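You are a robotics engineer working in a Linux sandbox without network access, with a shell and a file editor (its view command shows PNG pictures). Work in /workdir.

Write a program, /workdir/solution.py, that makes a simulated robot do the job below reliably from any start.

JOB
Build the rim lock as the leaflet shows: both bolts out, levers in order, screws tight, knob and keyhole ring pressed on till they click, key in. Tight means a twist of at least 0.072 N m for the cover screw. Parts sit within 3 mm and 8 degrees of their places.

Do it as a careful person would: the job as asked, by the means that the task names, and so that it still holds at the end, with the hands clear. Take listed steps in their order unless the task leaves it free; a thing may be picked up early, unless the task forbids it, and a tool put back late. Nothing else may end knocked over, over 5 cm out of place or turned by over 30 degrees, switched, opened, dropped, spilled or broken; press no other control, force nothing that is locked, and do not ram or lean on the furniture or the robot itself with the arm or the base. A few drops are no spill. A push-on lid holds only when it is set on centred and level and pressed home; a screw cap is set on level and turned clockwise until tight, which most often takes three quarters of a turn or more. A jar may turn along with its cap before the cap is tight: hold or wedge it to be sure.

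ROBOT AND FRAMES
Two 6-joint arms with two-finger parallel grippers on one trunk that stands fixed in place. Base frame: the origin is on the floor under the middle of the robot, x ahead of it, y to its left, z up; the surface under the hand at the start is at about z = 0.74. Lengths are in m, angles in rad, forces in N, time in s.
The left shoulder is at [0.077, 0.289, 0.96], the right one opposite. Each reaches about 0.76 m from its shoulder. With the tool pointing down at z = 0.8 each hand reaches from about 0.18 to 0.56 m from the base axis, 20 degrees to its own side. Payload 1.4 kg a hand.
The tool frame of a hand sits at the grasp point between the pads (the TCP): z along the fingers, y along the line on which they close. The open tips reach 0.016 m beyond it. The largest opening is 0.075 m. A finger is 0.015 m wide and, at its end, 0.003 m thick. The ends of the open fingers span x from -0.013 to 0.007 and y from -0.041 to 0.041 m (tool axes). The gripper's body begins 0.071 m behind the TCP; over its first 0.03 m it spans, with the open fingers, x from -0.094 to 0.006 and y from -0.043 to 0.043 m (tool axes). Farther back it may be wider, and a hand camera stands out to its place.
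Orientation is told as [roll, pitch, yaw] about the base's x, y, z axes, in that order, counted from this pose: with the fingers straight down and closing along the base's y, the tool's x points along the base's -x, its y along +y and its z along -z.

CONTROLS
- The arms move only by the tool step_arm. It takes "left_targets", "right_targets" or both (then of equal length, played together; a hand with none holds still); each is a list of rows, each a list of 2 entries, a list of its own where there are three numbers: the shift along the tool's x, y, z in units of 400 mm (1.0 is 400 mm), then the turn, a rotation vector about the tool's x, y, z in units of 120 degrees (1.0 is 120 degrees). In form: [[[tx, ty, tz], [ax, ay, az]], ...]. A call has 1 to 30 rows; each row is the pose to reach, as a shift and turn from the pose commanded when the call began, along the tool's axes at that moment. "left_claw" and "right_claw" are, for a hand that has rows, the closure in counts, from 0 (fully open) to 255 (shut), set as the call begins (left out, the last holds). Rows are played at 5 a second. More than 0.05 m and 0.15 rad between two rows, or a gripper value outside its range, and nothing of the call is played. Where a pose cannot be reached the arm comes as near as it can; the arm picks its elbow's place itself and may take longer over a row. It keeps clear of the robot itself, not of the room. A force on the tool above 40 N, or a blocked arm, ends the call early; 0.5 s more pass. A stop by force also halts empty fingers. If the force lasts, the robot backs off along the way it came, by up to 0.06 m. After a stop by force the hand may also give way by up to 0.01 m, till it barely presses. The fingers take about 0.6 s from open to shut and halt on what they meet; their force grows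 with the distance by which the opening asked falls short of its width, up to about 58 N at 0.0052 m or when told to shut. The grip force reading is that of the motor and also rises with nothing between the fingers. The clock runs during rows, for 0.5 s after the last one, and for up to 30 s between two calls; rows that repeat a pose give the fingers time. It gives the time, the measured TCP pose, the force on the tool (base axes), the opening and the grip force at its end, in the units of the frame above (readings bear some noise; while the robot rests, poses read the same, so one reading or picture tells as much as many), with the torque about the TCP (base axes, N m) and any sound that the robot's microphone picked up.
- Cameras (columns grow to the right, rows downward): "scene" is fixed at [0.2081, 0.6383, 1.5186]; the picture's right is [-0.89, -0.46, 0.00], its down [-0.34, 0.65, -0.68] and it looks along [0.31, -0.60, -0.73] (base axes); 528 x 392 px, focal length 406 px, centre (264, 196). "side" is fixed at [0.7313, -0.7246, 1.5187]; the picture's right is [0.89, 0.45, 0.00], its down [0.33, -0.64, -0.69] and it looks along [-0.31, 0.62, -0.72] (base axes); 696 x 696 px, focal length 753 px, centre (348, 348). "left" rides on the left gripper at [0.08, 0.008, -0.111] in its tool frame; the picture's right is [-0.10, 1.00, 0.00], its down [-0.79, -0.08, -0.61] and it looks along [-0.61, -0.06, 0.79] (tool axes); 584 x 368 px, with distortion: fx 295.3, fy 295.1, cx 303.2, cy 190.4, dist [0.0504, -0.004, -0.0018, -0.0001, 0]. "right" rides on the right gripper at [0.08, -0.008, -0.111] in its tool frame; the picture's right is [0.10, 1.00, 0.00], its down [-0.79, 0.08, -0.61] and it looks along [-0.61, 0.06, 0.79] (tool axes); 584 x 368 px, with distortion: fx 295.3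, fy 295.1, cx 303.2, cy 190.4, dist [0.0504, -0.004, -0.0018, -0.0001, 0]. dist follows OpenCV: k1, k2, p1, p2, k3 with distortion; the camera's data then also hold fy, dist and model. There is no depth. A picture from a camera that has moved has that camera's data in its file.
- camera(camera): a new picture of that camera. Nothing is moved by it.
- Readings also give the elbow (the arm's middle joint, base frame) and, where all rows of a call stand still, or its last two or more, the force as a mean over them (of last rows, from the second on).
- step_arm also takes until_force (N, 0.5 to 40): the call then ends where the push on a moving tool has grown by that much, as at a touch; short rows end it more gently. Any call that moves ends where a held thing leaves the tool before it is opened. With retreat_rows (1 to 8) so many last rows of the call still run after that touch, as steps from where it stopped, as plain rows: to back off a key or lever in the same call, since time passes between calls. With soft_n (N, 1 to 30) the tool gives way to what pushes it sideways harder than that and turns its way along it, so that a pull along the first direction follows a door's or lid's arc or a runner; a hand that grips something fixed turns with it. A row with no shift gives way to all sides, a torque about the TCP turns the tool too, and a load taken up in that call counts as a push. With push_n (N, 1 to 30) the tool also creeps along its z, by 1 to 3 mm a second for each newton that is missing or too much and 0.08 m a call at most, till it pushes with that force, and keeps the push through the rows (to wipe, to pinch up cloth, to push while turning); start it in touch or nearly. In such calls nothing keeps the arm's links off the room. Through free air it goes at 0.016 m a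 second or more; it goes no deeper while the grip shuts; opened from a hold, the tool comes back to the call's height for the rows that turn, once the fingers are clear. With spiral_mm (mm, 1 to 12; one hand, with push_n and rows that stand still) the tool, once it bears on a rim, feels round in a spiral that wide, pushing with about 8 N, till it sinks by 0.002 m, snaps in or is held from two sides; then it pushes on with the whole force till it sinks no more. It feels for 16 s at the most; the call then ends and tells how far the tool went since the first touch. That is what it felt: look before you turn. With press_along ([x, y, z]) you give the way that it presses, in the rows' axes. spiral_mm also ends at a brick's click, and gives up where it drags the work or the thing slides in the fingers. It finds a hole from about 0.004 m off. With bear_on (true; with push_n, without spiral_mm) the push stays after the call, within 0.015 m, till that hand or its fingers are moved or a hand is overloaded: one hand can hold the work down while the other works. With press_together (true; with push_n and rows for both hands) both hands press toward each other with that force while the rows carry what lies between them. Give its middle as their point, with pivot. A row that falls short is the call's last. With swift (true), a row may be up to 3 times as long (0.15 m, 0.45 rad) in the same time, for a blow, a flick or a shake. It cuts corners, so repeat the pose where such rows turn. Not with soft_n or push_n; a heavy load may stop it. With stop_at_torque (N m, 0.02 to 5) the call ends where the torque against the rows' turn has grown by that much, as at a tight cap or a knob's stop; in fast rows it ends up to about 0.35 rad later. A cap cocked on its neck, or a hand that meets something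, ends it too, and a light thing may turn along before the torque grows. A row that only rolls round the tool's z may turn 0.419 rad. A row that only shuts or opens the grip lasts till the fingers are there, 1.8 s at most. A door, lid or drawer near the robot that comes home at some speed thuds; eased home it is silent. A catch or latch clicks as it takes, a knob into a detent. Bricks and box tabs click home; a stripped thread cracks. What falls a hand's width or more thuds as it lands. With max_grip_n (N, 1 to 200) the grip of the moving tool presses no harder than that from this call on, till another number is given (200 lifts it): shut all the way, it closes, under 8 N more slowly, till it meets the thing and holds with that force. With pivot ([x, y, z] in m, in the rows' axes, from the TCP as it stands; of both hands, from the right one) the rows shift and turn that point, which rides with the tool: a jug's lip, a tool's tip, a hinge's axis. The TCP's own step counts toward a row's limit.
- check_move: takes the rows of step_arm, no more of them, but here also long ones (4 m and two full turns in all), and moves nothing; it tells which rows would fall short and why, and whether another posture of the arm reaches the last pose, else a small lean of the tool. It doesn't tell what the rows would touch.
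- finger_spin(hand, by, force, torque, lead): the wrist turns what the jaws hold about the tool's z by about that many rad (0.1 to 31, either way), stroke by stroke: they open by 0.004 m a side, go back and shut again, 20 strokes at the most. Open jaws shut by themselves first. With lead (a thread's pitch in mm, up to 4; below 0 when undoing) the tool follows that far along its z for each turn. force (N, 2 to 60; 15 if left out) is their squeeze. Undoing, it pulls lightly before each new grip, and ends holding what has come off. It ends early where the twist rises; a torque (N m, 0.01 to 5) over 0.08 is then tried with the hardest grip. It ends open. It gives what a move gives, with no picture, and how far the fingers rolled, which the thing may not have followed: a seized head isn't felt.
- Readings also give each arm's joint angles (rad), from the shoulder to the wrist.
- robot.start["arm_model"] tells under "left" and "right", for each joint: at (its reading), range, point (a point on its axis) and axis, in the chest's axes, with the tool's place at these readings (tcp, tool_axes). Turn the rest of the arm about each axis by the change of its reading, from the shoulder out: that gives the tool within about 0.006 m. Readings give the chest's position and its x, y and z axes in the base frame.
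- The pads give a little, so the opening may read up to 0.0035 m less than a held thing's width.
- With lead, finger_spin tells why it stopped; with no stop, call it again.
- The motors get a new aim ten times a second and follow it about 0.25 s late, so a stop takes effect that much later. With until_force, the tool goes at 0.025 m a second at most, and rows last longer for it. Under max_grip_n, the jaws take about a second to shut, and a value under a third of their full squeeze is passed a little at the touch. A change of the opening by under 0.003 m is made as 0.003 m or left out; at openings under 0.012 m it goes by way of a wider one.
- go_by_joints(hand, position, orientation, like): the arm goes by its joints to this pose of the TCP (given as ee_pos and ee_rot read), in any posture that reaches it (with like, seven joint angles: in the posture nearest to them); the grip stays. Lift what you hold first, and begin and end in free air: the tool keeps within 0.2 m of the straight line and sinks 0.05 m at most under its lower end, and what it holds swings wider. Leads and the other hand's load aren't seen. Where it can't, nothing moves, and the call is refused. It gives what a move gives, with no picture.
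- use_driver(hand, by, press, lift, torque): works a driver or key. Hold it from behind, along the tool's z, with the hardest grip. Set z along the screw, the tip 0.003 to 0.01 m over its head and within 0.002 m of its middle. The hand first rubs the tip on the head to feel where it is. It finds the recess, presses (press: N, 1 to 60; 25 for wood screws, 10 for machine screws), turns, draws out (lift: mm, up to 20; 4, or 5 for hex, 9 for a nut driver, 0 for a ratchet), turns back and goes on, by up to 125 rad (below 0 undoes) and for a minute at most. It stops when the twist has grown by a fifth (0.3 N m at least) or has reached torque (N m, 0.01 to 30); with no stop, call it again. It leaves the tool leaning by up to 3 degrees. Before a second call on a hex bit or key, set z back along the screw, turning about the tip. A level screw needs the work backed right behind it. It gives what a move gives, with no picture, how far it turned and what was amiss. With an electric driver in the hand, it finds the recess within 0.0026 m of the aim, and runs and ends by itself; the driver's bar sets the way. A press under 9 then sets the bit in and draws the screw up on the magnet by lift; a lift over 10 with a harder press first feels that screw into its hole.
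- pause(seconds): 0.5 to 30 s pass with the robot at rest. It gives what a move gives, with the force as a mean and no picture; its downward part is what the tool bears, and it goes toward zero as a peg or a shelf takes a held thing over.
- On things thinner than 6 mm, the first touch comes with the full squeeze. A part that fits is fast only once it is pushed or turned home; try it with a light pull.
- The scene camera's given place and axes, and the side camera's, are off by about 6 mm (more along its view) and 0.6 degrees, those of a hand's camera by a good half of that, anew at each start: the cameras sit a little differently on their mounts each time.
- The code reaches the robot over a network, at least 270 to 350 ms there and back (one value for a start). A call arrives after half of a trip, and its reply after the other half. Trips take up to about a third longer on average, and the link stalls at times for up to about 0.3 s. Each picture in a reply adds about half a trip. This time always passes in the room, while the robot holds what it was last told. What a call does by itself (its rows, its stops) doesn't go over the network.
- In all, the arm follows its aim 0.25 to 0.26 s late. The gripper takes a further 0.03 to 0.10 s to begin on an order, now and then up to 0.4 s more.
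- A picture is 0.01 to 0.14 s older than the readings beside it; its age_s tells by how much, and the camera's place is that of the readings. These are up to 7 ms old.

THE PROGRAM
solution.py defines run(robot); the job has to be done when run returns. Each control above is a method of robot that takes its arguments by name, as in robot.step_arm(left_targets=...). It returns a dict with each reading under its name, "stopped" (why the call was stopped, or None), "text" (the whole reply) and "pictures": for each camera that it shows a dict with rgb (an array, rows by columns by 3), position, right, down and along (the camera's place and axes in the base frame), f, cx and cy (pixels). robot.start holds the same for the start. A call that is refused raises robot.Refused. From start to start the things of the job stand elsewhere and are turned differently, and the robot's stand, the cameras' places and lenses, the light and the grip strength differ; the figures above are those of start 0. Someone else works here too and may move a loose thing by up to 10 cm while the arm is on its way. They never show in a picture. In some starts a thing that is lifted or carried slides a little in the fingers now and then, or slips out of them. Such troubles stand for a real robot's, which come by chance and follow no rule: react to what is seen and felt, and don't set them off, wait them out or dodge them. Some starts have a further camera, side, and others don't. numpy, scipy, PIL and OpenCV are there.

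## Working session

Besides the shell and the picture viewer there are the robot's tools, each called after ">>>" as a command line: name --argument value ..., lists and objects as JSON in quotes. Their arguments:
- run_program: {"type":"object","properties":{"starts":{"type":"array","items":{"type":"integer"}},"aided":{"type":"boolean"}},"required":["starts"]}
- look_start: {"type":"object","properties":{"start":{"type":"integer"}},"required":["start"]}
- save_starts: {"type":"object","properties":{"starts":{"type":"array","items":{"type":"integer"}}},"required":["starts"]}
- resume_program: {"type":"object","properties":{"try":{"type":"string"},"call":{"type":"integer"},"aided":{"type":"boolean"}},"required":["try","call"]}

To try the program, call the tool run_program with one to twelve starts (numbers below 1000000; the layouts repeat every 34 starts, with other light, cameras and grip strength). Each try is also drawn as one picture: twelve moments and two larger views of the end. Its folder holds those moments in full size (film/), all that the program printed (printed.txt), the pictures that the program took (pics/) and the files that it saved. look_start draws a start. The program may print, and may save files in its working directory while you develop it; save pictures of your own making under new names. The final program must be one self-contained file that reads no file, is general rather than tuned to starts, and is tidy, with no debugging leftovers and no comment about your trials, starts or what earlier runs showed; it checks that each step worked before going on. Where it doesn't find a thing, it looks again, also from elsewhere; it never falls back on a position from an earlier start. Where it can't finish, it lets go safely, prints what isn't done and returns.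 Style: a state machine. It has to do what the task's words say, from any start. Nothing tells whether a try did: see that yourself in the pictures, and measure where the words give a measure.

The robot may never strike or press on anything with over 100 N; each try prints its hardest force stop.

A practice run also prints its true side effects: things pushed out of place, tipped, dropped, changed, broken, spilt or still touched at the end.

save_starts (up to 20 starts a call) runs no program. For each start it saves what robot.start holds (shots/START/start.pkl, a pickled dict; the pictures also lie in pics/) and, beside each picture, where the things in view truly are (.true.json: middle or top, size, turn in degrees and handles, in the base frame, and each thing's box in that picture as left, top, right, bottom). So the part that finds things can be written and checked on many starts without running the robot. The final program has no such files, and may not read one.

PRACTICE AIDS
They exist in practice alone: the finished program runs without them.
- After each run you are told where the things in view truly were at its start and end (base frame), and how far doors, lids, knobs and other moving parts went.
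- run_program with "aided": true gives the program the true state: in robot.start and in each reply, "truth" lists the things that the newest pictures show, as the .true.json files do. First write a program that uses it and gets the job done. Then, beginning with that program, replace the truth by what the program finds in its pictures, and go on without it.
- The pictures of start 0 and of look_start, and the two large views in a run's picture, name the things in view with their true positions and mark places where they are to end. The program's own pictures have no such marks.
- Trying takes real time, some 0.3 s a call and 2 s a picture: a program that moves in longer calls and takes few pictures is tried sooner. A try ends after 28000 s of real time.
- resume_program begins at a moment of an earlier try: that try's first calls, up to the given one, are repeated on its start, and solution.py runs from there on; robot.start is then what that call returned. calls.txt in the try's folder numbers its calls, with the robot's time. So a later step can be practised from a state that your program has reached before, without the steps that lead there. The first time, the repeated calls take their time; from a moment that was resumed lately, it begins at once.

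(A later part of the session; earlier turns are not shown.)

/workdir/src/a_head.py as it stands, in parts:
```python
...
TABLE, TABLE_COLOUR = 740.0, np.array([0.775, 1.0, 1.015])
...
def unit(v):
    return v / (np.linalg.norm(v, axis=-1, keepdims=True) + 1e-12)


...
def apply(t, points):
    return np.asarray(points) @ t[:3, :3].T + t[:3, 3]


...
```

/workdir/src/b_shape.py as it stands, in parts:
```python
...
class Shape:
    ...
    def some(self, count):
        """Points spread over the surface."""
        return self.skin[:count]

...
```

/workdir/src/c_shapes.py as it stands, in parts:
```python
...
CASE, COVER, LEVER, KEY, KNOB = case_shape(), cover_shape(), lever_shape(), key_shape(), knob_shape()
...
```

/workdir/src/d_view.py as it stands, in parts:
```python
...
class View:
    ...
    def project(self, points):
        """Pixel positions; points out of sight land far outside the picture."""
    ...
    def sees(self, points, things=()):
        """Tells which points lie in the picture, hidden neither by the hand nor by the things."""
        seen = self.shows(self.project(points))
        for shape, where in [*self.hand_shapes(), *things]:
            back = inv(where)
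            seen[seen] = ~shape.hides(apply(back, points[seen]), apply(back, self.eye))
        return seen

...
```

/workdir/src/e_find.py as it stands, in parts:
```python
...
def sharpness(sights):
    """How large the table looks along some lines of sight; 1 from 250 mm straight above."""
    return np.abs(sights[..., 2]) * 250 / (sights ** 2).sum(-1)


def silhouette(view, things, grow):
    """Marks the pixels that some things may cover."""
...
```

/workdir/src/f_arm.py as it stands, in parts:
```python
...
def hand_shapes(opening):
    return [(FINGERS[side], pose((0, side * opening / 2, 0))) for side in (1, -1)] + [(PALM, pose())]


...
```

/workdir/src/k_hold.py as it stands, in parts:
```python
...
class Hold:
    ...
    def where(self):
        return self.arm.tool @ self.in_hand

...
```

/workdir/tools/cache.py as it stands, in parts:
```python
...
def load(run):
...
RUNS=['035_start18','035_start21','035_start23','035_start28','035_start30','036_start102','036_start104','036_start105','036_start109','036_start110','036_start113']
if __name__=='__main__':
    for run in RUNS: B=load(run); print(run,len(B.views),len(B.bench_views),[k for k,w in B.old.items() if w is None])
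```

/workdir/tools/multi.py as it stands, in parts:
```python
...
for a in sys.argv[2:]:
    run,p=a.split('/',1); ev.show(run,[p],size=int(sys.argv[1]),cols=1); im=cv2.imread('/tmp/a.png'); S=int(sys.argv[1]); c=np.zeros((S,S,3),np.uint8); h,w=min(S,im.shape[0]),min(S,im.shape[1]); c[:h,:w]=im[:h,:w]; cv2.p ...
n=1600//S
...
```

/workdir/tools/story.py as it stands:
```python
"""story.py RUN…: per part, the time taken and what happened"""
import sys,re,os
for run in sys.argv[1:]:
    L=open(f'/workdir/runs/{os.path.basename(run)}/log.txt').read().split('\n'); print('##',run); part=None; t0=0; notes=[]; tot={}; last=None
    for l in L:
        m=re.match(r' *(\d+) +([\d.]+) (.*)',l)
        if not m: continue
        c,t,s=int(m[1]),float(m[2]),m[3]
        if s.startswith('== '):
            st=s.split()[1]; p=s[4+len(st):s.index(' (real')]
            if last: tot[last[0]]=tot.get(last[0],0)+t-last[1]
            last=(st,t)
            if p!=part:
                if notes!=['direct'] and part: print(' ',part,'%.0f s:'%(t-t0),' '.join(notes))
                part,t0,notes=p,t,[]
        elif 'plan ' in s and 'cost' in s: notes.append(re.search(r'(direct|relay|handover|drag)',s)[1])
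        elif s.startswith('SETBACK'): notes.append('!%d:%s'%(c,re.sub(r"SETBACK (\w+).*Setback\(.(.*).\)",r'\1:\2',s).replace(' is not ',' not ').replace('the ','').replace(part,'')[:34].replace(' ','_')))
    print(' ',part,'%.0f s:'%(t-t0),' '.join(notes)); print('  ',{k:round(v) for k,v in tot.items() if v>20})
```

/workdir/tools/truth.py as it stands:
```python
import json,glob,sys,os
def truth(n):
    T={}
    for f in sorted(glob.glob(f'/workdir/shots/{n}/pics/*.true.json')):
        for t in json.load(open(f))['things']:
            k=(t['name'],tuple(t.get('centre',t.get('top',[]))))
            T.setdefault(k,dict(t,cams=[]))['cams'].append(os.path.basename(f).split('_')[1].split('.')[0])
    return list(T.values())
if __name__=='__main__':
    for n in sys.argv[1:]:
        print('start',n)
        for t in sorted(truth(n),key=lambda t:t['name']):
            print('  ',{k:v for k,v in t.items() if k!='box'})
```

```bash
cd /workdir && python3 tools/story.py runs/047_start1{34,35,36,37,38,39,40,41,42,43,44,45} | cut -c1-420; python3 tools/surveyed.py runs/047_start1{34,35,36,37,38,39,40,41,42,43,44,45}
```

```text
## runs/047_start134
  None 568 s: 
  latch 159 s: relay direct
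  spring 1834 s: !711:choose:no_hand_can_get_at_ drag !741:choose:no_hand_can_get_at_ !933:choose:no_hand_can_get_at_ !955:choose:no_hand_can_get_at_ drag !974:choose:no_hand_can_get_at_ drag !993:choose:no_hand_can_get_at_ drag !1012:choose:no_hand_can_get_at_ drag !1043:choose:no_hand_can_get_at_ drag !1064:choose:no_hand_can_get_at_ drag !1083:choose:no_hand_can_get_at_ drag !1102:choose:no_hand_can_get_at_ drag !
   {'survey': 568, 'pick': 357, 'fit': 227, 'check': 223, 'set_down': 22, 'find': 1700, 'recover': 124}
## runs/047_start135
  None 960 s: !9:survey:right_hand_fell_short_of_a_ !158:survey:left_hand_fell_short_of_a_p
  green lever 194 s: relay relay direct
  follower 233 s: direct !655:check:_not_seen_in_its_place direct
  first screw 1354 s: direct !816:screw_down:_not_in_its_hole direct !852:pick:stopped_in_row_6_(right_hand) direct !888:pick:fingers_missed_ direct !916:pick:fingers_missed_ direct !942:pick:fingers_missed_ direct !973:pick:fingers_missed_ direct !1004:pick:right_hand_fell_short_of_a_po direct !1040:pick:fingers_missed_ direct !1081:pick:fingers_missed_ direct !1113:pick:something_is_in_way_of_right_ direct !1151:pi
   {'survey': 951, 'recover': 64, 'pick': 804, 'fit': 397, 'check': 234, 'set_down': 35, 'find': 836, 'drag': 28}
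## runs/047_start136
  None 614 s: !60:survey:left_hand_fell_short_of_a_p
  second screw 534 s: relay direct
  key 156 s: handover
  None 11 s: 
   {'survey': 610, 'pick': 667, 'fit': 539, 'check': 276, 'screw_down': 561, 'press_home': 80, 'hand_over': 56}
## runs/047_start137
  None 500 s: 
  green lever 155 s: relay direct
  latch 251 s: direct !456:check:_not_seen_in_its_place direct
  first screw 938 s: drag relay !648:SETBACK_pick__Traceback_(most_rece relay !665:SETBACK_pick__Traceback_(most_rece relay !682:SETBACK_pick__Traceback_(most_rece relay !699:SETBACK_pick__Traceback_(most_rece relay !716:SETBACK_pick__Traceback_(most_rece relay direct !869:screw_down:something_is_in_way_of_ !894:choose:no_hand_can_get_at_
  second screw 469 s: relay direct
  spindle 406 s: direct !1158:check:_not_seen_in_its_place direct
  keyhole ring 299 s: direct !1291:pick:_not_where_it_was drag direct
  key 159 s: handover
  None 11 s: 
   {'survey': 500, 'pick': 926, 'fit': 846, 'check': 321, 'set_down': 59, 'recover': 77, 'find': 522, 'drag': 41, 'screw_down': 681, 'press_home': 78, 'hand_over': 57}
## runs/047_start138
  None 621 s: 
  deadbolt 139 s: relay direct
  cover 747 s: !556:choose:no_hand_can_get_at_ !575:choose:no_hand_can_get_at_ !596:choose:no_hand_can_get_at_ !617:choose:no_hand_can_get_at_ !638:choose:no_hand_can_get_at_ !659:choose:no_hand_can_get_at_ !680:choose:no_hand_can_get_at_ !701:choose:no_hand_can_get_at_ !722:choose:no_hand_can_get_at_ !743:choose:no_hand_can_get_at_ !764:choose:no_hand_can_get_at_ !785:choose:no_hand_can_get_at_ !806:choose:no_hand_c
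   {'survey': 621, 'pick': 356, 'fit': 285, 'check': 163, 'recover': 138, 'find': 590}
## runs/047_start139
  None 479 s: 
  latch 874 s: direct !387:pick:stopped_in_row_6_(right_hand) !407:choose:no_hand_can_get_at_ relay handover !473:pick:fingers_missed_ direct !498:pick:a_pose_is_out_of_left_arm's_r direct !522:pick:a_pose_is_out_of_left_arm's_r handover !554:pick:fingers_missed_ direct !579:pick:a_pose_is_out_of_left_arm's_r direct !612:pick:something_is_in_way_of_left_h direct !645:pick:something_is_in_way_of_left_h handover
  first screw 404 s: relay direct
  spindle 263 s: direct !1257:check:_not_seen_in_its_place direct
  knob 345 s: direct !1449:fit:_would_not_go_in direct
  key 548 s: handover !1536:pick:_not_in_fingers_as_it_should_ handover !1639:fit:_would_not_go_in handover
  None 12 s: 
   {'survey': 479, 'pick': 1091, 'fit': 941, 'check': 304, 'recover': 68, 'find': 520, 'set_down': 80, 'hand_over': 162, 'screw_down': 832, 'press_home': 91}
## runs/047_start140
  None 585 s: 
  first screw 549 s: relay direct
  second screw 445 s: relay direct
  spindle 161 s: direct !923:fit:_sits_badly_in_fingers direct
  rose 179 s: direct !1012:check:_not_seen_in_its_place
  key 159 s: handover
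  None 12 s: 
   {'survey': 585, 'pick': 844, 'fit': 669, 'check': 329, 'set_down': 59, 'screw_down': 650, 'find': 58, 'press_home': 76, 'hand_over': 63}
## runs/047_start141
  None 499 s: 
  green lever 238 s: relay !304:pick:something_is_in_way_of_left_h direct !337:pick:a_pose_is_out_of_left_arm's_r direct
  follower 274 s: direct !548:fit:_would_not_go_in direct
  spring 146 s: relay direct
  first screw 1083 s: direct !714:pick:_not_in_fingers_as_it_should_ direct !747:fit:a_pose_is_out_of_left_arm's_re direct !785:fit:a_pose_is_out_of_left_arm's_re direct !823:fit:a_pose_is_out_of_left_arm's_re direct !861:fit:a_pose_is_out_of_left_arm's_re direct !893:fit:_sits_badly_in_fingers direct !926:fit:a_pose_is_out_of_left_arm's_re direct !951:pick:fingers_missed_ direct !985:pick:fingers_missed_ direct !103
   {'survey': 499, 'pick': 1039, 'fit': 589, 'check': 199, 'recover': 46, 'find': 210, 'set_down': 248}
## runs/047_start142
  None 572 s: 
  green lever 269 s: relay !324:pick:something_is_in_way_of_left_h relay direct
  cover 520 s: !595:choose:no_hand_can_get_at_ !612:choose:no_hand_can_get_at_ !628:choose:no_hand_can_get_at_ !644:choose:no_hand_can_get_at_ !660:choose:no_hand_can_get_at_ !676:choose:no_hand_can_get_at_ !692:choose:no_hand_can_get_at_ !708:choose:no_hand_can_get_at_ !724:choose:no_hand_can_get_at_ !740:choose:no_hand_can_get_at_ !756:choose:no_hand_can_get_at_ !772:choose:no_hand_can_get_at_ !788:choose:no_hand_c
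   {'survey': 572, 'pick': 394, 'fit': 263, 'check': 154, 'recover': 138, 'find': 449}
## runs/047_start143
  None 458 s: 
  white lever 774 s: relay !343:pick:_not_where_it_was relay !365:pick:_not_where_it_was !382:choose:no_hand_can_get_at_ drag handover !417:pick:fingers_missed_ handover !446:pick:fingers_missed_ !464:choose:no_hand_can_get_at_ drag handover !494:pick:fingers_missed_ !512:choose:no_hand_can_get_at_ drag drag !533:drag:_not_where_it_was handover !565:pick:fingers_missed_ handover !594:pick:fingers_missed_ !611:choose:
   {'survey': 458, 'pick': 413, 'fit': 139, 'check': 85, 'recover': 77, 'find': 405, 'drag': 39}
## runs/047_start144
  None 456 s: 
  green lever 188 s: relay !283:pick:fingers_missed_ direct
  cover 130 s: relay direct
  key 336 s: handover !1238:check:_not_seen_in_its_place direct
  None 12 s: 
   {'survey': 456, 'pick': 854, 'fit': 699, 'check': 378, 'find': 101, 'set_down': 20, 'screw_down': 956, 'press_home': 97, 'hand_over': 66}
## runs/047_start145
  None 563 s: 
  deadbolt 147 s: relay direct
  green lever 354 s: relay !340:pick:something_is_in_way_of_left_h direct !363:pick:a_pose_is_out_of_left_arm's_r direct !386:pick:a_pose_is_out_of_left_arm's_r relay !417:pick:fingers_missed_ direct
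  spring 656 s: !630:choose:no_hand_can_get_at_ drag !647:choose:no_hand_can_get_at_ drag !664:choose:no_hand_can_get_at_ drag !682:choose:no_hand_can_get_at_ drag !699:choose:no_hand_can_get_at_ drag !717:choose:no_hand_can_get_at_ drag !735:choose:no_hand_can_get_at_ drag !752:choose:no_hand_can_get_at_ drag !770:choose:no_hand_can_get_at_ drag !788:choose:no_hand_can_get_at_ drag !804:choose:no_hand_can_get_at_ dr
   {'survey': 563, 'pick': 427, 'fit': 259, 'check': 137, 'recover': 135, 'find': 662}
047_start134 197 driver [ 463. -408.] deadbolt:0 red:0 yellow:1 green:0 blue:0 white:0 latch:0 follower:0 spring:?[255. -76.] cover:0 first_screw:0 second_screw:1 spindle:0 rose:0 keyhole_ring:0 knob:1 key:1
numpy/_core/fromnumeric.py:3860: RuntimeWarning: Mean of empty slice.
  return _methods._mean(a, axis=axis, dtype=dtype,
numpy/_core/_methods.py:144: RuntimeWarning: invalid value encountered in scalar divide
  ret = ret.dtype.type(ret / rcount)
Traceback (most recent call last):
  File "/workdir/tools/surveyed.py", line 15, in <module>
    c=np.polyfit(a[ok],b[ok],1); f=lambda p:(lambda z:np.array([z.real,z.imag]))(np.polyval(c,complex(*p[:2])))
TypeError: expected non-empty vector for x
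```

View /workdir/runs/047_start134/film.png

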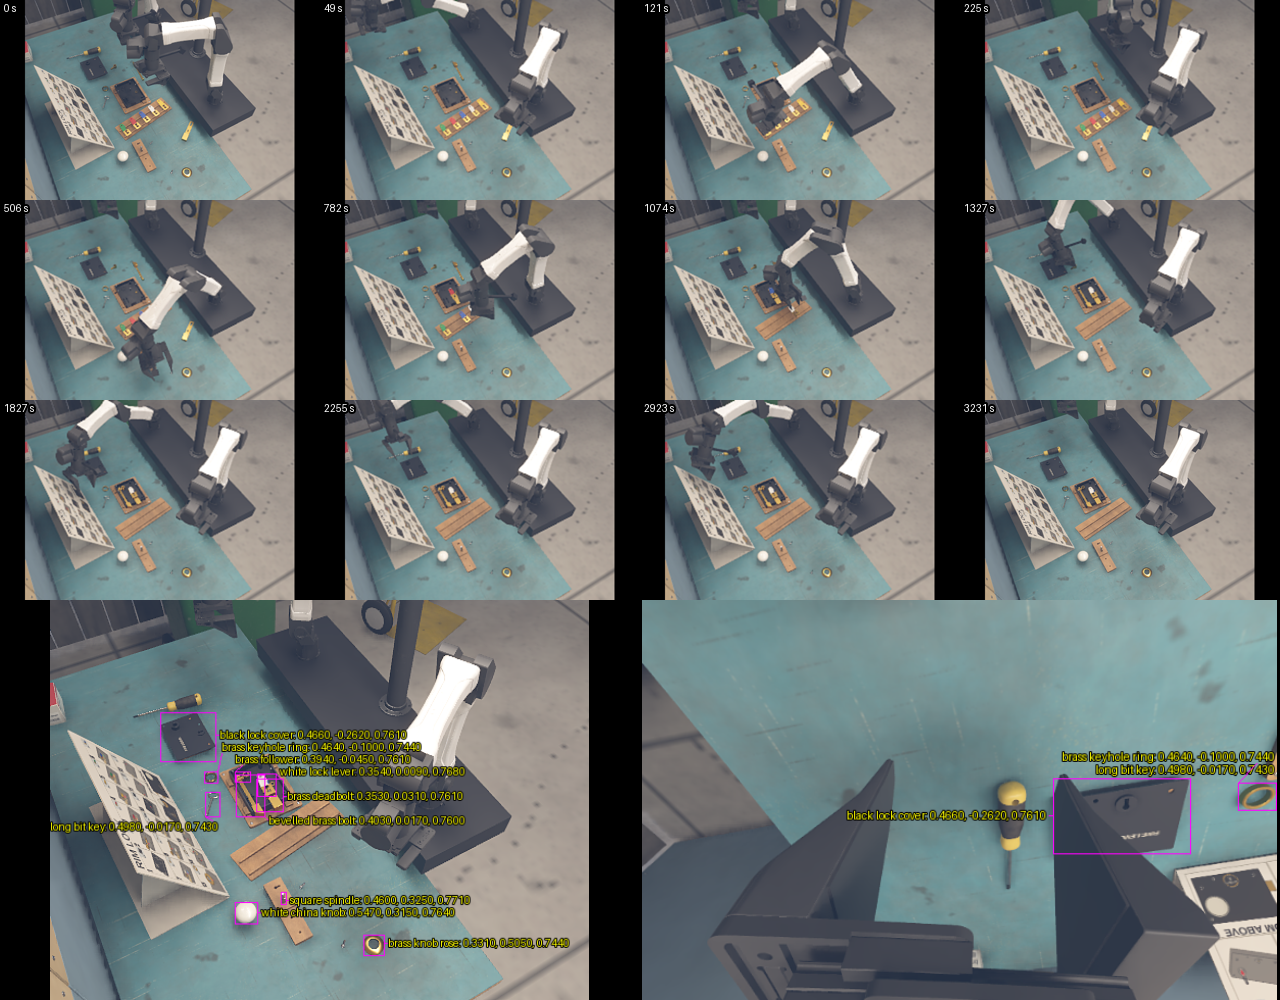

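```bash
cd /workdir && grep -n -A28 "== choose spring" runs/047_start134/log.txt | head -60 | cut -c1-230; echo; grep -n -B2 -A16 "spring (real" runs/047_start145/log.txt | head -40 | cut -c1-230
```

```text
477: 711 1841.4 == choose spring (real 2258 s, cpu 217 s, 349 MB)
478- 711 1841.4 SETBACK choose spring Setback('no hand can get at the spring')
479- 711 1841.4    plan right cost inf width 0.0 at [585.5 -18.1 746.0] tilt 62° drag [-25.0 0.0 0.0]
480- 711 1841.4 == recover spring (real 2261 s, cpu 220 s, 350 MB)
481- 713 1850.7     opening right 78.6 -> 74.6 tool went [0.1 0.1 0.1]
482- 714 1852.4 == find spring (real 2268 s, cpu 220 s, 350 MB)
483- 716 1863.7     travel right 11.3 s [-1.7 1.2 -4.0][-0.3 0.6 0.6]
484- 719 1868.0     travel right 2.9 s [-3.4 1.9 2.1][0.2 -0.1 0.4]
485- 721 1869.4    suspects [728.0 -10.5] [636.0 -12.5] [756.0 -52.5] [828.0 -26.5] [420.0 3.5] [370.0 3.5] last [585.5 -18.1 746.0]
486- 721 1869.4    EXAMINE [728.0 -10.5 752.0]
487- 723 1878.7     travel right 9.3 s [-1.0 -0.1 0.5][0.2 0.4 -0.0]
488- 726 1884.9     travel right 4.9 s [-0.3 1.9 -1.6][0.2 -0.0 0.2]
489- 728 1886.3    CONVINCING spring score 0.13 agreement 0.59
490- 728 1886.3    fits 0.02 0.07 0.05 0.05 0.03 0.13 0.02 0.02 0.02 0.08 0.08 0.08 0.08 views [718, 721, 725, 728] -> False False
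491- 728 1886.3    EXAMINE [636.0 -12.5 752.0]
492- 730 1898.2     travel right 11.9 s [-1.1 -1.1 0.4][0.1 0.1 0.1]
493- 733 1905.6     travel right 6.1 s [-0.8 -0.3 2.3][0.2 -0.1 -0.1]
494- 735 1907.0    CONVINCING spring score 0.12 agreement 0.44
495- 735 1907.0    fits 0.05 0.06 0.12 0.07 0.06 0.06 0.04 0.04 0.05 0.12 0.13 0.12 0.12 views [718, 721, 725, 728, 732, 735] -> False False
496- 735 1907.0    EXAMINE [756.0 -52.5 752.0]
497- 736 1914.0     travel right 7.0 s [-3.9 2.3 -5.2][-0.0 0.5 0.7]
498- 739 1920.6     travel right 5.3 s [-0.6 2.8 -3.4][0.1 0.4 0.2]
499- 741 1922.1    CONVINCING spring score 0.14 agreement 0.54
500- 741 1922.1    fits 0.06 0.14 0.10 0.03 0.03 0.05 0.06 0.06 0.06 0.17 0.17 0.17 0.17 views [718, 721, 725, 728, 732, 735, 738, 741] -> True ('[745.0 -33.8 746.0]', '', 'up', array([0., 1., 0.]))
501: 741 1922.1 == choose spring (real 2330 s, cpu 231 s, 350 MB)
502- 741 1922.1 SETBACK choose spring Setback('no hand can get at the spring')
503- 741 1922.1 == recover spring (real 2332 s, cpu 233 s, 350 MB)
504- 743 1929.7     opening right 78.6 -> 74.6 tool went [-0.0 0.5 0.3]
505- 744 1931.4 == find spring (real 2337 s, cpu 233 s, 350 MB)
506- 746 1940.3     travel right 8.9 s [0.6 -1.8 0.1][0.0 -0.3 0.0]
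507- 750 1952.4     travel right 10.7 s [-0.6 -0.4 -2.2][0.1 0.2 -0.1]
508- 752 1953.7    suspects [760.0 -28.3] [764.0 -150.3] [828.0 -118.3] [688.0 227.7] [414.0 -18.3] [344.0 -310.3] last [745.0 -33.8 746.0]
509- 752 1953.7    EXAMINE [760.0 -28.3 752.0]
510- 753 1961.0     travel right 7.3 s [-2.0 1.8 -0.0][-0.1 -0.1 0.4]
511- 756 1967.4     travel right 5.1 s [-1.0 -0.2 0.0][0.2 -0.1 0.4]
512- 758 1968.7    CONVINCING spring score 0.08 agreement 0.63
513- 758 1968.7    fits 0.03 0.03 0.03 0.08 0.06 0.10 0.03 0.03 0.02 0.05 0.04 0.05 0.04 views [748, 752, 755, 758] -> False False
514- 758 1968.7    EXAMINE [764.0 -150.3 752.0]
515- 759 1975.6     travel right 6.9 s [-1.0 1.9 0.6][0.0 -0.2 -0.1]
516- 762 1981.8     travel right 4.8 s [-1.7 2.8 -4.4][-0.1 0.4 0.1]
517- 764 1983.2    CONVINCING spring score 0.10 agreement 0.53
518- 764 1983.2    fits 0.10 0.12 0.10 0.10 0.10 0.11 0.10 0.10 0.10 0.10 0.10 0.10 0.10 views [748, 752, 755, 758, 761, 764] -> False False
519- 764 1983.2    EXAMINE [828.0 -118.3 752.0]
520- 765 1989.0     travel right 5.8 s [-0.8 -1.0 -1.7][0.1 0.2 0.1]
521- 768 1994.8     travel right 4.5 s [-1.3 -0.0 -4.5][0.1 0.5 0.4]
522- 770 1996.1    CONVINCING spring score 0.07 agreement -0.27
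523- 770 1996.1    fits 0.05 0.07 0.02 0.03 0.03 0.02 0.05 0.05 0.05 0.02 0.02 0.02 0.02 views [748, 752, 755, 758, 761, 764, 767, 770] -> False False
524- 771 2005.5     travel right 9.4 s [-0.7 0.1 -2.5][-0.1 0.3 -0.2]
525- 773 2006.9    track v[773] CASE score 0.57 moved [0.5 -0.1 0.2][0.1 -0.2 -0.1]
526- 775 2016.4     travel right 9.5 s [0.1 -0.9 -1.1][0.1 0.1 -0.1]
527- 777 2017.8    track v[777] CASE score 0.58 moved [0.3 -0.3 0.2][0.2 -0.0 -0.0]
528- 779 2030.5     travel right 12.7 s [-0.0 0.2 -1.0][0.1 0.2 0.2]
529- 783 2042.8     travel right 11.0 s [-1.0 -0.2 0.5][0.3 -0.1 -0.2]
--
606: 933 2414.2 == choose spring (real 2719 s, cpu 288 s, 350 MB)
607- 933 2414.2 SETBACK choose spring Setback('no hand can get at the spring')
608- 933 2414.2 == recover spring (real 2721 s, cpu 290 s, 350 MB)
609- 935 2423.0     opening right 78.6 -> 74.6 tool went [0.0 0.0 0.0]
610- 936 2424.7 == find spring (real 2727 s, cpu 290 s, 350 MB)
611- 938 2433.2     travel right 8.5 s [-2.2 2.7 -2.3][0.0 0.0 0.5]

480- 616 1563.0    CONVINCING follower score 0.69 agreement 0.60
481- 616 1563.0 == next_part follower (real 1990 s, cpu 194 s, 324 MB)
482: 616 1563.0 == find spring (real 1990 s, cpu 194 s, 324 MB)
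483- 617 1569.4     travel right 6.4 s [0.7 0.9 -0.7][0.2 -0.1 0.2]
484- 618 1571.4     opening left 75.0 -> 74.7 tool went [-1.0 -0.2 0.3]
485- 619 1577.9     travel left 6.5 s [-0.3 1.7 0.2][0.2 -0.1 0.0]
486- 622 1584.2     travel left 4.8 s [-0.8 -1.8 -1.3][-0.0 0.3 -0.1]
487- 624 1585.6    suspects [746.0 38.8] [758.0 -21.2] [828.0 68.8] [758.0 -87.2] [828.0 36.8] [550.0 150.8] last [608.9 101.9 755.0]
488- 624 1585.6    EXAMINE [746.0 38.8 752.0]
489- 625 1591.2     travel left 5.6 s [-0.6 0.7 -1.1][-0.2 0.3 0.2]
490- 628 1597.8     travel left 5.2 s [-0.4 -2.0 1.2][0.1 -0.1 0.2]
491- 630 1599.1    CONVINCING spring score 0.24 agreement 0.87
492- 630 1599.1    fits 0.08 0.24 0.01 0.03 0.03 0.21 0.08 0.08 0.09 0.06 0.07 0.06 0.06 views [621, 624, 627, 630] -> True ('[738.6 31.7 752.3]', 'tumbled', 'up', array([ 0.48, -0.53,  0.69]))
493: 630 1599.1 == choose spring (real 2017 s, cpu 198 s, 324 MB)
494- 630 1599.1 SETBACK choose spring Setback('no hand can get at the spring')
495- 630 1599.1    plan right cost inf width 0.0 at [738.6 31.7 752.3] tilt 62° drag [-77.9 45.0 0.0]
496: 630 1599.1 == recover spring (real 2019 s, cpu 200 s, 324 MB)
497- 632 1607.1     opening left 78.7 -> 74.7 tool went [0.0 0.0 0.0]
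498: 633 1608.8 == find spring (real 2024 s, cpu 200 s, 324 MB)
499- 634 1613.8     travel left 5.0 s [0.9 -1.2 -1.6][-0.1 -0.2 -0.6]
500- 635 1620.1     travel right 6.3 s [-0.9 -2.1 1.4][-0.1 -0.1 0.0]
501- 638 1628.6     travel right 7.1 s [1.1 0.3 -0.8][0.3 -0.1 -0.1]
502- 639 1633.4     travel left 4.8 s [0.4 2.0 0.2][0.0 -0.7 -0.0]
503- 641 1634.8    suspects [752.0 34.9] [798.0 64.9] [752.0 -5.1] [780.0 -83.1] [744.0 -91.1] [828.0 -69.1] last [738.6 31.7 752.3]
504- 641 1634.8    EXAMINE [752.0 34.9 752.0]
505- 642 1640.1     travel left 5.3 s [-1.4 0.8 2.3][-0.3 0.2 0.1]
506- 645 1647.0     travel left 5.5 s [-1.6 -2.2 -4.5][-0.1 0.6 0.1]
507- 647 1648.3    CONVINCING spring score 0.19 agreement 0.89
508- 647 1648.3    fits 0.09 0.05 0.05 0.19 0.12 0.14 0.09 0.09 0.09 0.11 0.11 0.10 0.10 views [637, 641, 644, 647] -> True ('[740.7 39.4 751.0]', 'tumbled', 'up', array([-0.32,  0.66, -0.68]))
509: 647 1648.3 == choose spring (real 2053 s, cpu 204 s, 324 MB)
510- 647 1648.3 SETBACK choose spring Setback('no hand can get at the spring')
511- 647 1648.3    plan right cost inf width 0.0 at [740.7 39.4 751.0] tilt 69° drag [-90.0 0.0 0.0]
512: 647 1648.3 == recover spring (real 2055 s, cpu 205 s, 324 MB)
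513- 649 1656.1     opening left 78.7 -> 74.7 tool went [0.0 0.1 0.4]
514: 650 1657.8 == find spring (real 2060 s, cpu 205 s, 324 MB)
515- 652 1667.3     travel left 9.5 s [-1.2 -1.0 -1.4][0.2 -0.1 -0.5]
516- 655 1673.7     travel left 5.0 s [0.3 1.9 -0.7][-0.3 0.1 0.1]
517- 657 1675.1    suspects [748.0 36.1] [758.0 -19.9] [828.0 36.1] [828.0 68.1] [758.0 -85.9] [544.0 150.1] last [740.7 39.4 751.0]
518- 657 1675.1    EXAMINE [748.0 36.1 752.0]
519- 659 1684.5     travel left 9.4 s [0.3 0.8 1.7][-0.3 0.2 0.3]
```

```bash
cd /workdir && cat > tools/mosaic.py <<'EOF'
"""mosaic.py RUN [x0 x1 y0 y1 scale]: top view from the survey pictures"""
import sys; sys.path.insert(0,'/workdir/tools')
from cache import *
def mosaic(B,x0=150,x1=830,y0=-620,y1=620,s=1.25,h=4):
    xs=np.arange(x1,x0,-1/s); ys=np.arange(y1,y0,-1/s); cells=np.dstack([*np.meshgrid(xs,ys,indexing='ij'),np.full((len(xs),len(ys)),TABLE+h)])
    best=np.zeros(cells.shape[:2]); out=np.zeros(cells.shape,np.uint8)
    for v in B.views:
        uv=v.project(cells).astype(np.float32); free=(~silhouette(v,v.hand_shapes(),6)).astype(np.float32)
        w=cv2.remap(free,uv,None,cv2.INTER_LINEAR)*sharpness(cells-v.eye); m=w>best; best[m]=w[m]; out[m]=cv2.remap(v.rgb,uv,None,cv2.INTER_CUBIC)[m]
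    out=out[:,:,::-1].copy()
    for x in range(int(x0//100+1)*100,x1,100): cv2.putText(out,str(x),(0,int((x1-x)*s)),0,.4,(0,255,255))
    for y in range(int(y0//100+1)*100,y1,100): cv2.putText(out,str(y),(int((y1-y)*s),out.shape[0]-3),0,.4,(0,255,255))
    for t in B.things:
        if t.where is not None and t.colour=='steel': m=t.middle; cv2.circle(out,(int((y1-m[1])*s),int((x1-m[0])*s)),int(25*s),(0,0,255),1)
    return out
if __name__=='__main__':
    B=load(sys.argv[1]); a=[int(v) for v in sys.argv[2:6]]+[float(v) for v in sys.argv[6:]]; cv2.imwrite('/tmp/a.png',mosaic(B,*a))
EOF
rm -f /tmp/a.png; OMP_NUM_THREADS=1 python3 tools/mosaic.py 047_start134; cp /tmp/a.png /tmp/b.png;  OMP_NUM_THREADS=1 python3 tools/mosaic.py 047_start145
```

```text
(no output)
```

View /tmp/b.png

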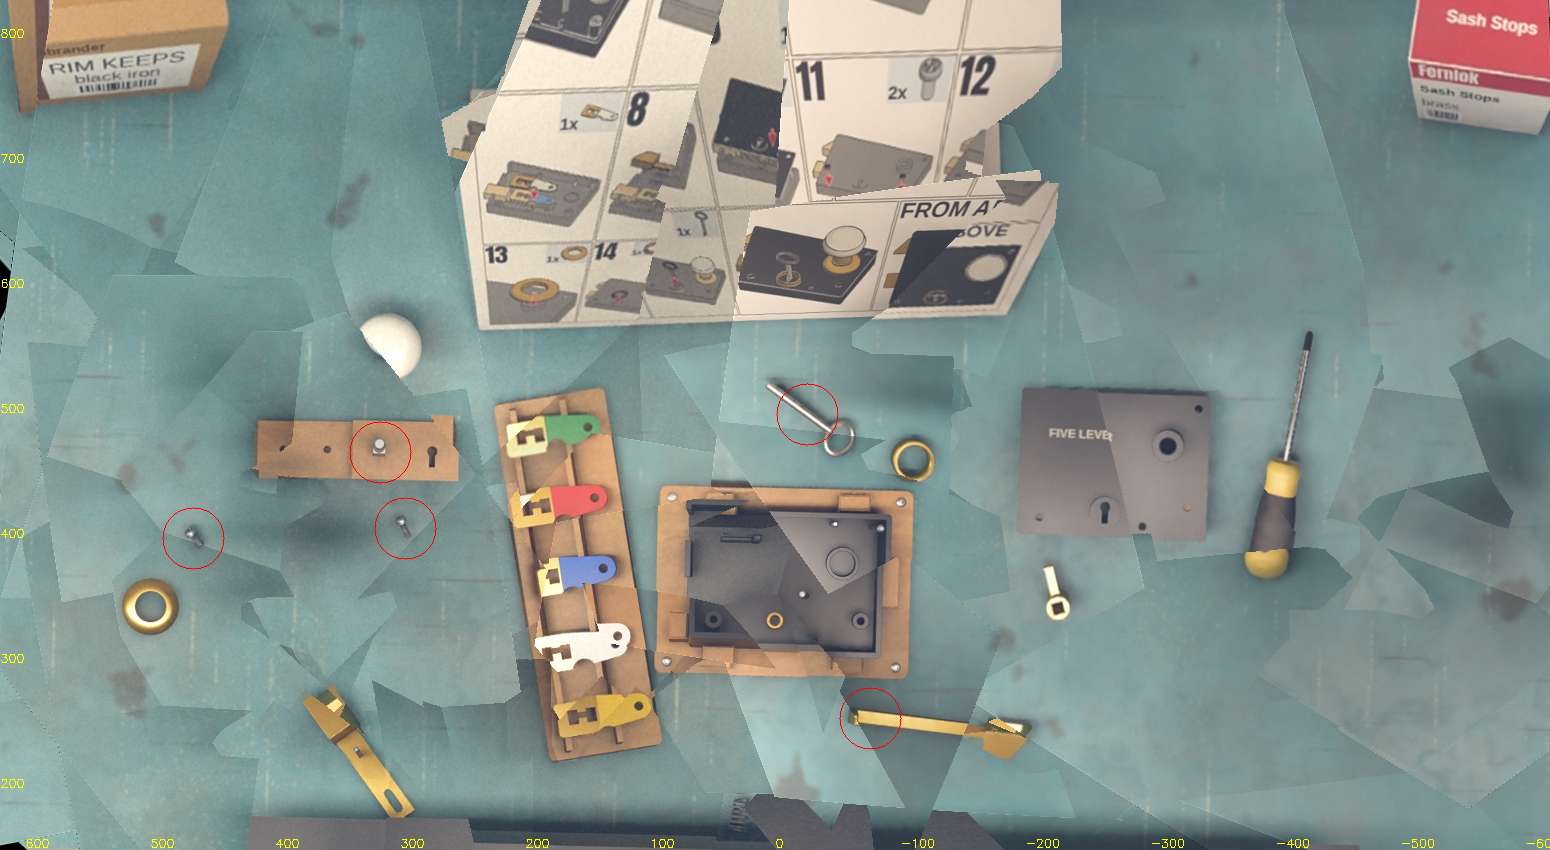

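View /tmp/a.png

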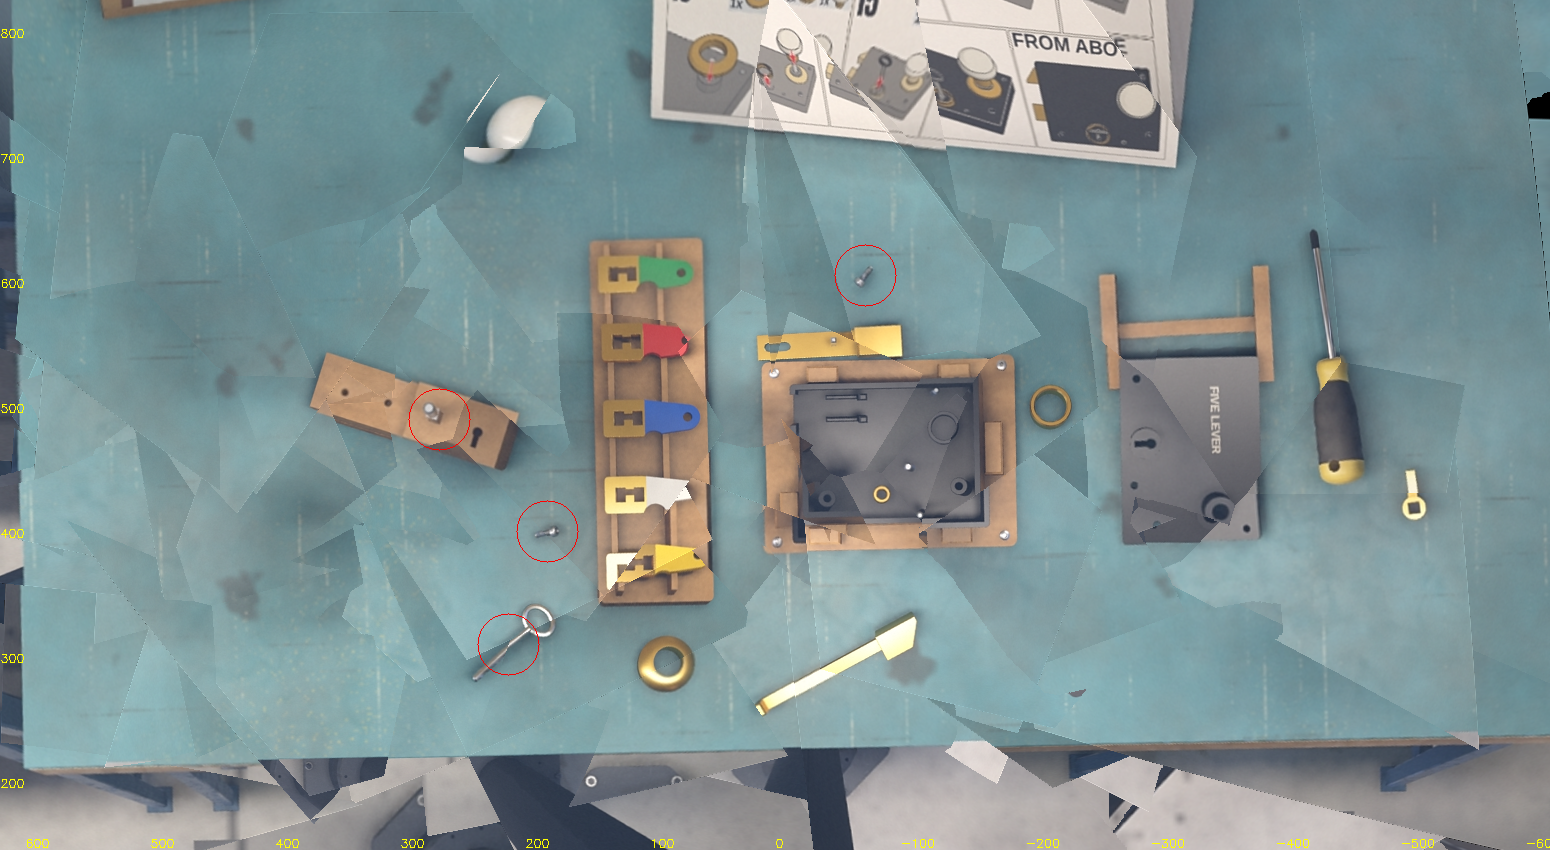

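```bash
cd /workdir && ls shots | tr '\n' ' '; ls shots/9/pics runs/047_start145/film; python3 - <<'EOF'
import json,glob,collections
for d in sorted(glob.glob('/workdir/shots/*'),key=lambda s:int(s.split('/')[-1])):
    n=int(d.split('/')[-1])
    if n%34 in (9,32,21,3):
        names={}
        for f in glob.glob(d+'/pics/*.true.json'):
            j=json.load(open(f)); L=j if isinstance(j,list) else j.get('things',j)
            for t in L:
                if 'spring' in t['name'] or t['name']=='cover screw': names[(t['name'],tuple(round(x,3) for x in t.get('centre',t.get('middle',[0]))))]=f[-20:]
        print(n,n%34,names)
EOF
```

```text
0 1 10 11 12 13 14 15 16 17 18 19 2 20 21 22 23 24 25 26 27 28 29 3 30 31 32 33 4 5 5000 5001 5002 5003 5004 5005 5006 5007 5008 5009 5010 5011 5012 5013 5014 5015 5016 5017 5018 5019 5020 5021 5022 5023 5024 5025 5026 5027 5028 5029 5030 5031 5032 5033 5034 5035 5036 5037 5038 5039 5040 5041 5042 5043 5044 5045 5046 5047 5048 5049 5050 5051 5052 5053 5054 5055 5056 5057 5058 5059 6 7 8 9 runs/047_start145/film:
00_0s.png
01_52s.png
02_104s.png
03_193s.png
04_342s.png
05_543s.png
06_749s.png
07_976s.png
08_1210s.png
09_1494s.png
10_1846s.png
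11_2220s.png

shots/9/pics:
000_left.json
000_left.png
000_left.true.json
000_right.json
000_right.png
000_right.true.json
000_scene.json
000_scene.png
000_scene.true.json
000_side.json
000_side.png
000_side.true.json
3 3 {('latch spring', (0.264, -0.194, 0.746)): 's/000_left.true.json', ('cover screw', (0.264, 0.068, 0.743)): 's/000_left.true.json', ('cover screw', (0.646, 0.178, 0.744)): 's/000_left.true.json'}
9 9 {('cover screw', (0.608, -0.083, 0.744)): 's/000_left.true.json', ('cover screw', (0.408, 0.176, 0.743)): 's/000_left.true.json'}
21 21 {('latch spring', (0.239, -0.419, 0.746)): 's/000_left.true.json', ('cover screw', (0.323, 0.051, 0.744)): 's/000_left.true.json'}
32 32 {('cover screw', (0.387, 0.472, 0.744)): 's/000_left.true.json', ('cover screw', (0.4, 0.303, 0.744)): 's/000_left.true.json'}
5001 3 {('latch spring', (0.264, -0.194, 0.746)): 's/000_left.true.json', ('cover screw', (0.264, 0.068, 0.743)): 's/000_left.true.json', ('cover screw', (0.646, 0.178, 0.744)): 's/000_left.true.json'}
5007 9 {('cover screw', (0.608, -0.083, 0.744)): 's/000_left.true.json', ('cover screw', (0.408, 0.176, 0.743)): 's/000_left.true.json'}
5019 21 {('latch spring', (0.239, -0.419, 0.746)): 's/000_left.true.json', ('cover screw', (0.485, 0.263, 0.744)): 's/000_left.true.json', ('cover screw', (0.323, 0.051, 0.744)): 's/000_left.true.json'}
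5030 32 {('latch spring', (0.177, 0.03, 0.746)): 's/000_left.true.json', ('cover screw', (0.387, 0.472, 0.744)): 's/000_left.true.json', ('cover screw', (0.4, 0.303, 0.744)): 's/000_left.true.json'}
5035 3 {('latch spring', (0.264, -0.194, 0.746)): 's/000_left.true.json', ('cover screw', (0.264, 0.068, 0.743)): 's/000_left.true.json', ('cover screw', (0.646, 0.178, 0.744)): 's/000_left.true.json'}
5041 9 {('cover screw', (0.608, -0.083, 0.744)): 's/000_left.true.json', ('cover screw', (0.408, 0.176, 0.743)): 's/000_left.true.json'}
5053 21 {('latch spring', (0.239, -0.419, 0.746)): 's/000_left.true.json', ('cover screw', (0.485, 0.263, 0.744)): 's/000_left.true.json', ('cover screw', (0.323, 0.051, 0.744)): 's/000_left.true.json'}
```

View /workdir/runs/047_start145/film.png

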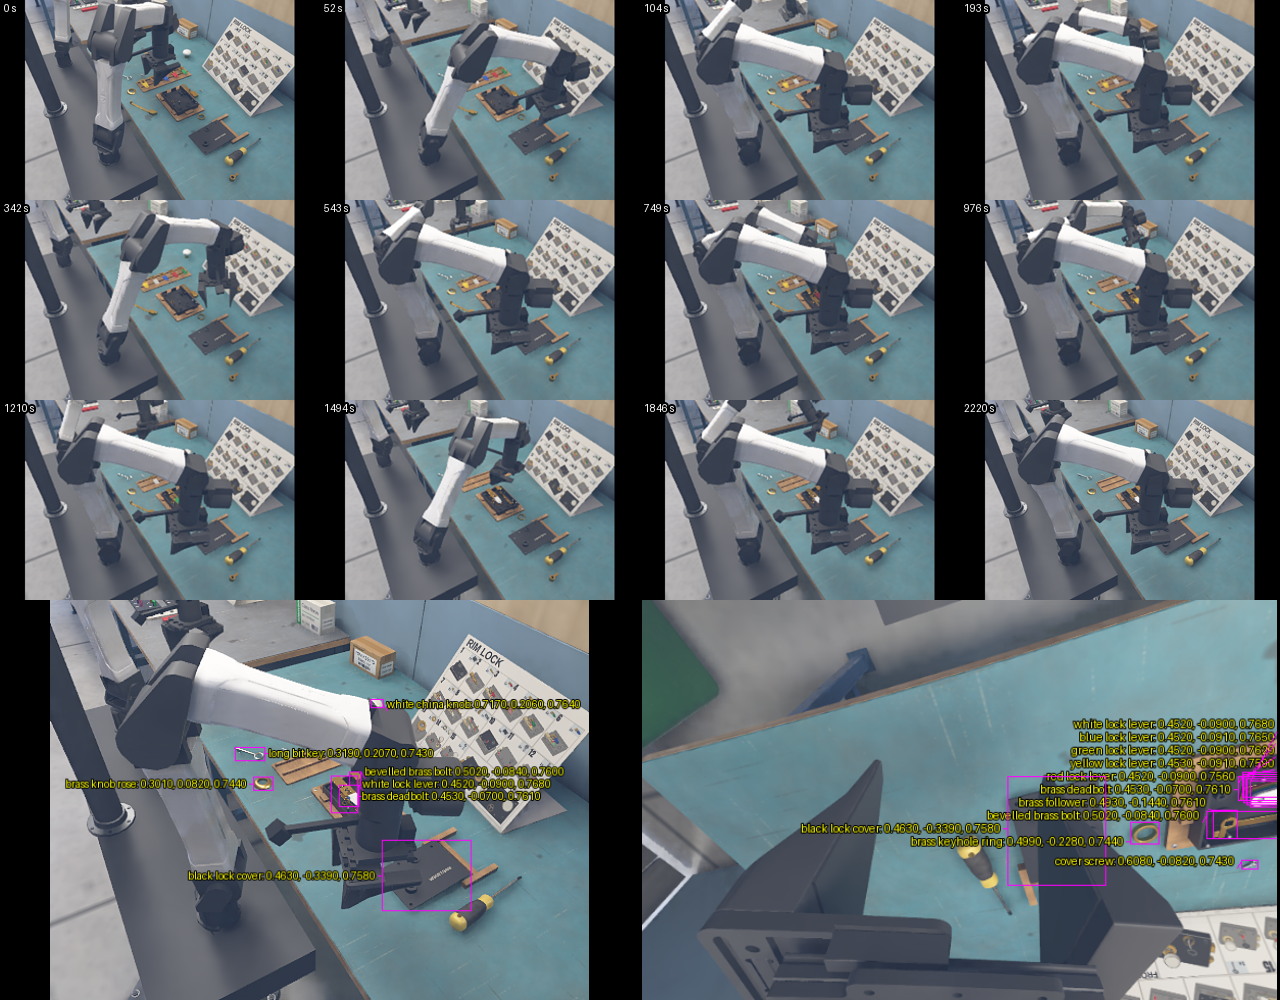

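```bash
cd /workdir && cat > /tmp/v.py <<'EOF'
import sys; sys.path.insert(0,'/workdir/tools')
from cache import *
B=load('047_start145'); c=B.named['cover']; print(c.where.round(2), c.middle)
m=c.middle; ims=[]
vs=sorted([v for v in B.views if v.sees(apply(c.where,COVER.some(40))).mean()>0.5],key=lambda v:unit(v.eye-m)[2])
for v in vs[:8]:
    u=v.project(m[None])[0].astype(int); r=int(110*295/np.linalg.norm(v.eye-m)); im=cv2.copyMakeBorder(v.rgb,200,200,200,200,0)[u[1]+200-r:u[1]+200+r,u[0]+200-r:u[0]+200+r,::-1]
    ims.append(cv2.resize(im,(400,400),interpolation=cv2.INTER_CUBIC)); print(v.vid,unit(v.eye-m).round(2))
while len(ims)<8: ims.append(ims[0]*0)
rows=[np.hstack(ims[:4]),np.hstack(ims[4:])]
S=[]
for n in (9,5007,5041):
    f=f'/workdir/shots/{n}/pics/000_side'
    if os.path.exists(f+'.png'):
        j=json.load(open(f+'.json')); im=cv2.imread(f+'.png'); d=m/1000-j['position']; u=(np.array([d@j['right'],d@j['down']])/(d@j['along'])*j['f']+(j['cx'],j['cy'])).astype(int)
        S.append(cv2.resize(im[u[1]-80:u[1]+80,u[0]-80:u[0]+80],(400,400),interpolation=cv2.INTER_CUBIC))
while len(S)<4: S.append(ims[0]*0)
cv2.imwrite('/tmp/a.png',np.vstack(rows+[np.hstack(S)]))
EOF
rm -f /tmp/a.png; OMP_NUM_THREADS=1 python3 /tmp/v.py; grep -n "^COVER" -A8 src/c_shapes.py
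```

```text
[[   0.99   -0.02   -0.12  470.91]
 [   0.03    1.      0.05 -332.01]
 [   0.12   -0.06    0.99  751.08]
 [   0.      0.      0.      1.  ]] [ 470.06 -331.63  758.27]
92 [-0.13  0.91  0.4 ]
82 [-0.27  0.85  0.46]
76 [0.21 0.86 0.47]
79 [-0.02  0.87  0.49]
85 [-0.57  0.59  0.57]
24 [-0.12 -0.5   0.86]
98 [-0.48  0.16  0.86]
12 [-0.02 -0.51  0.86]
```

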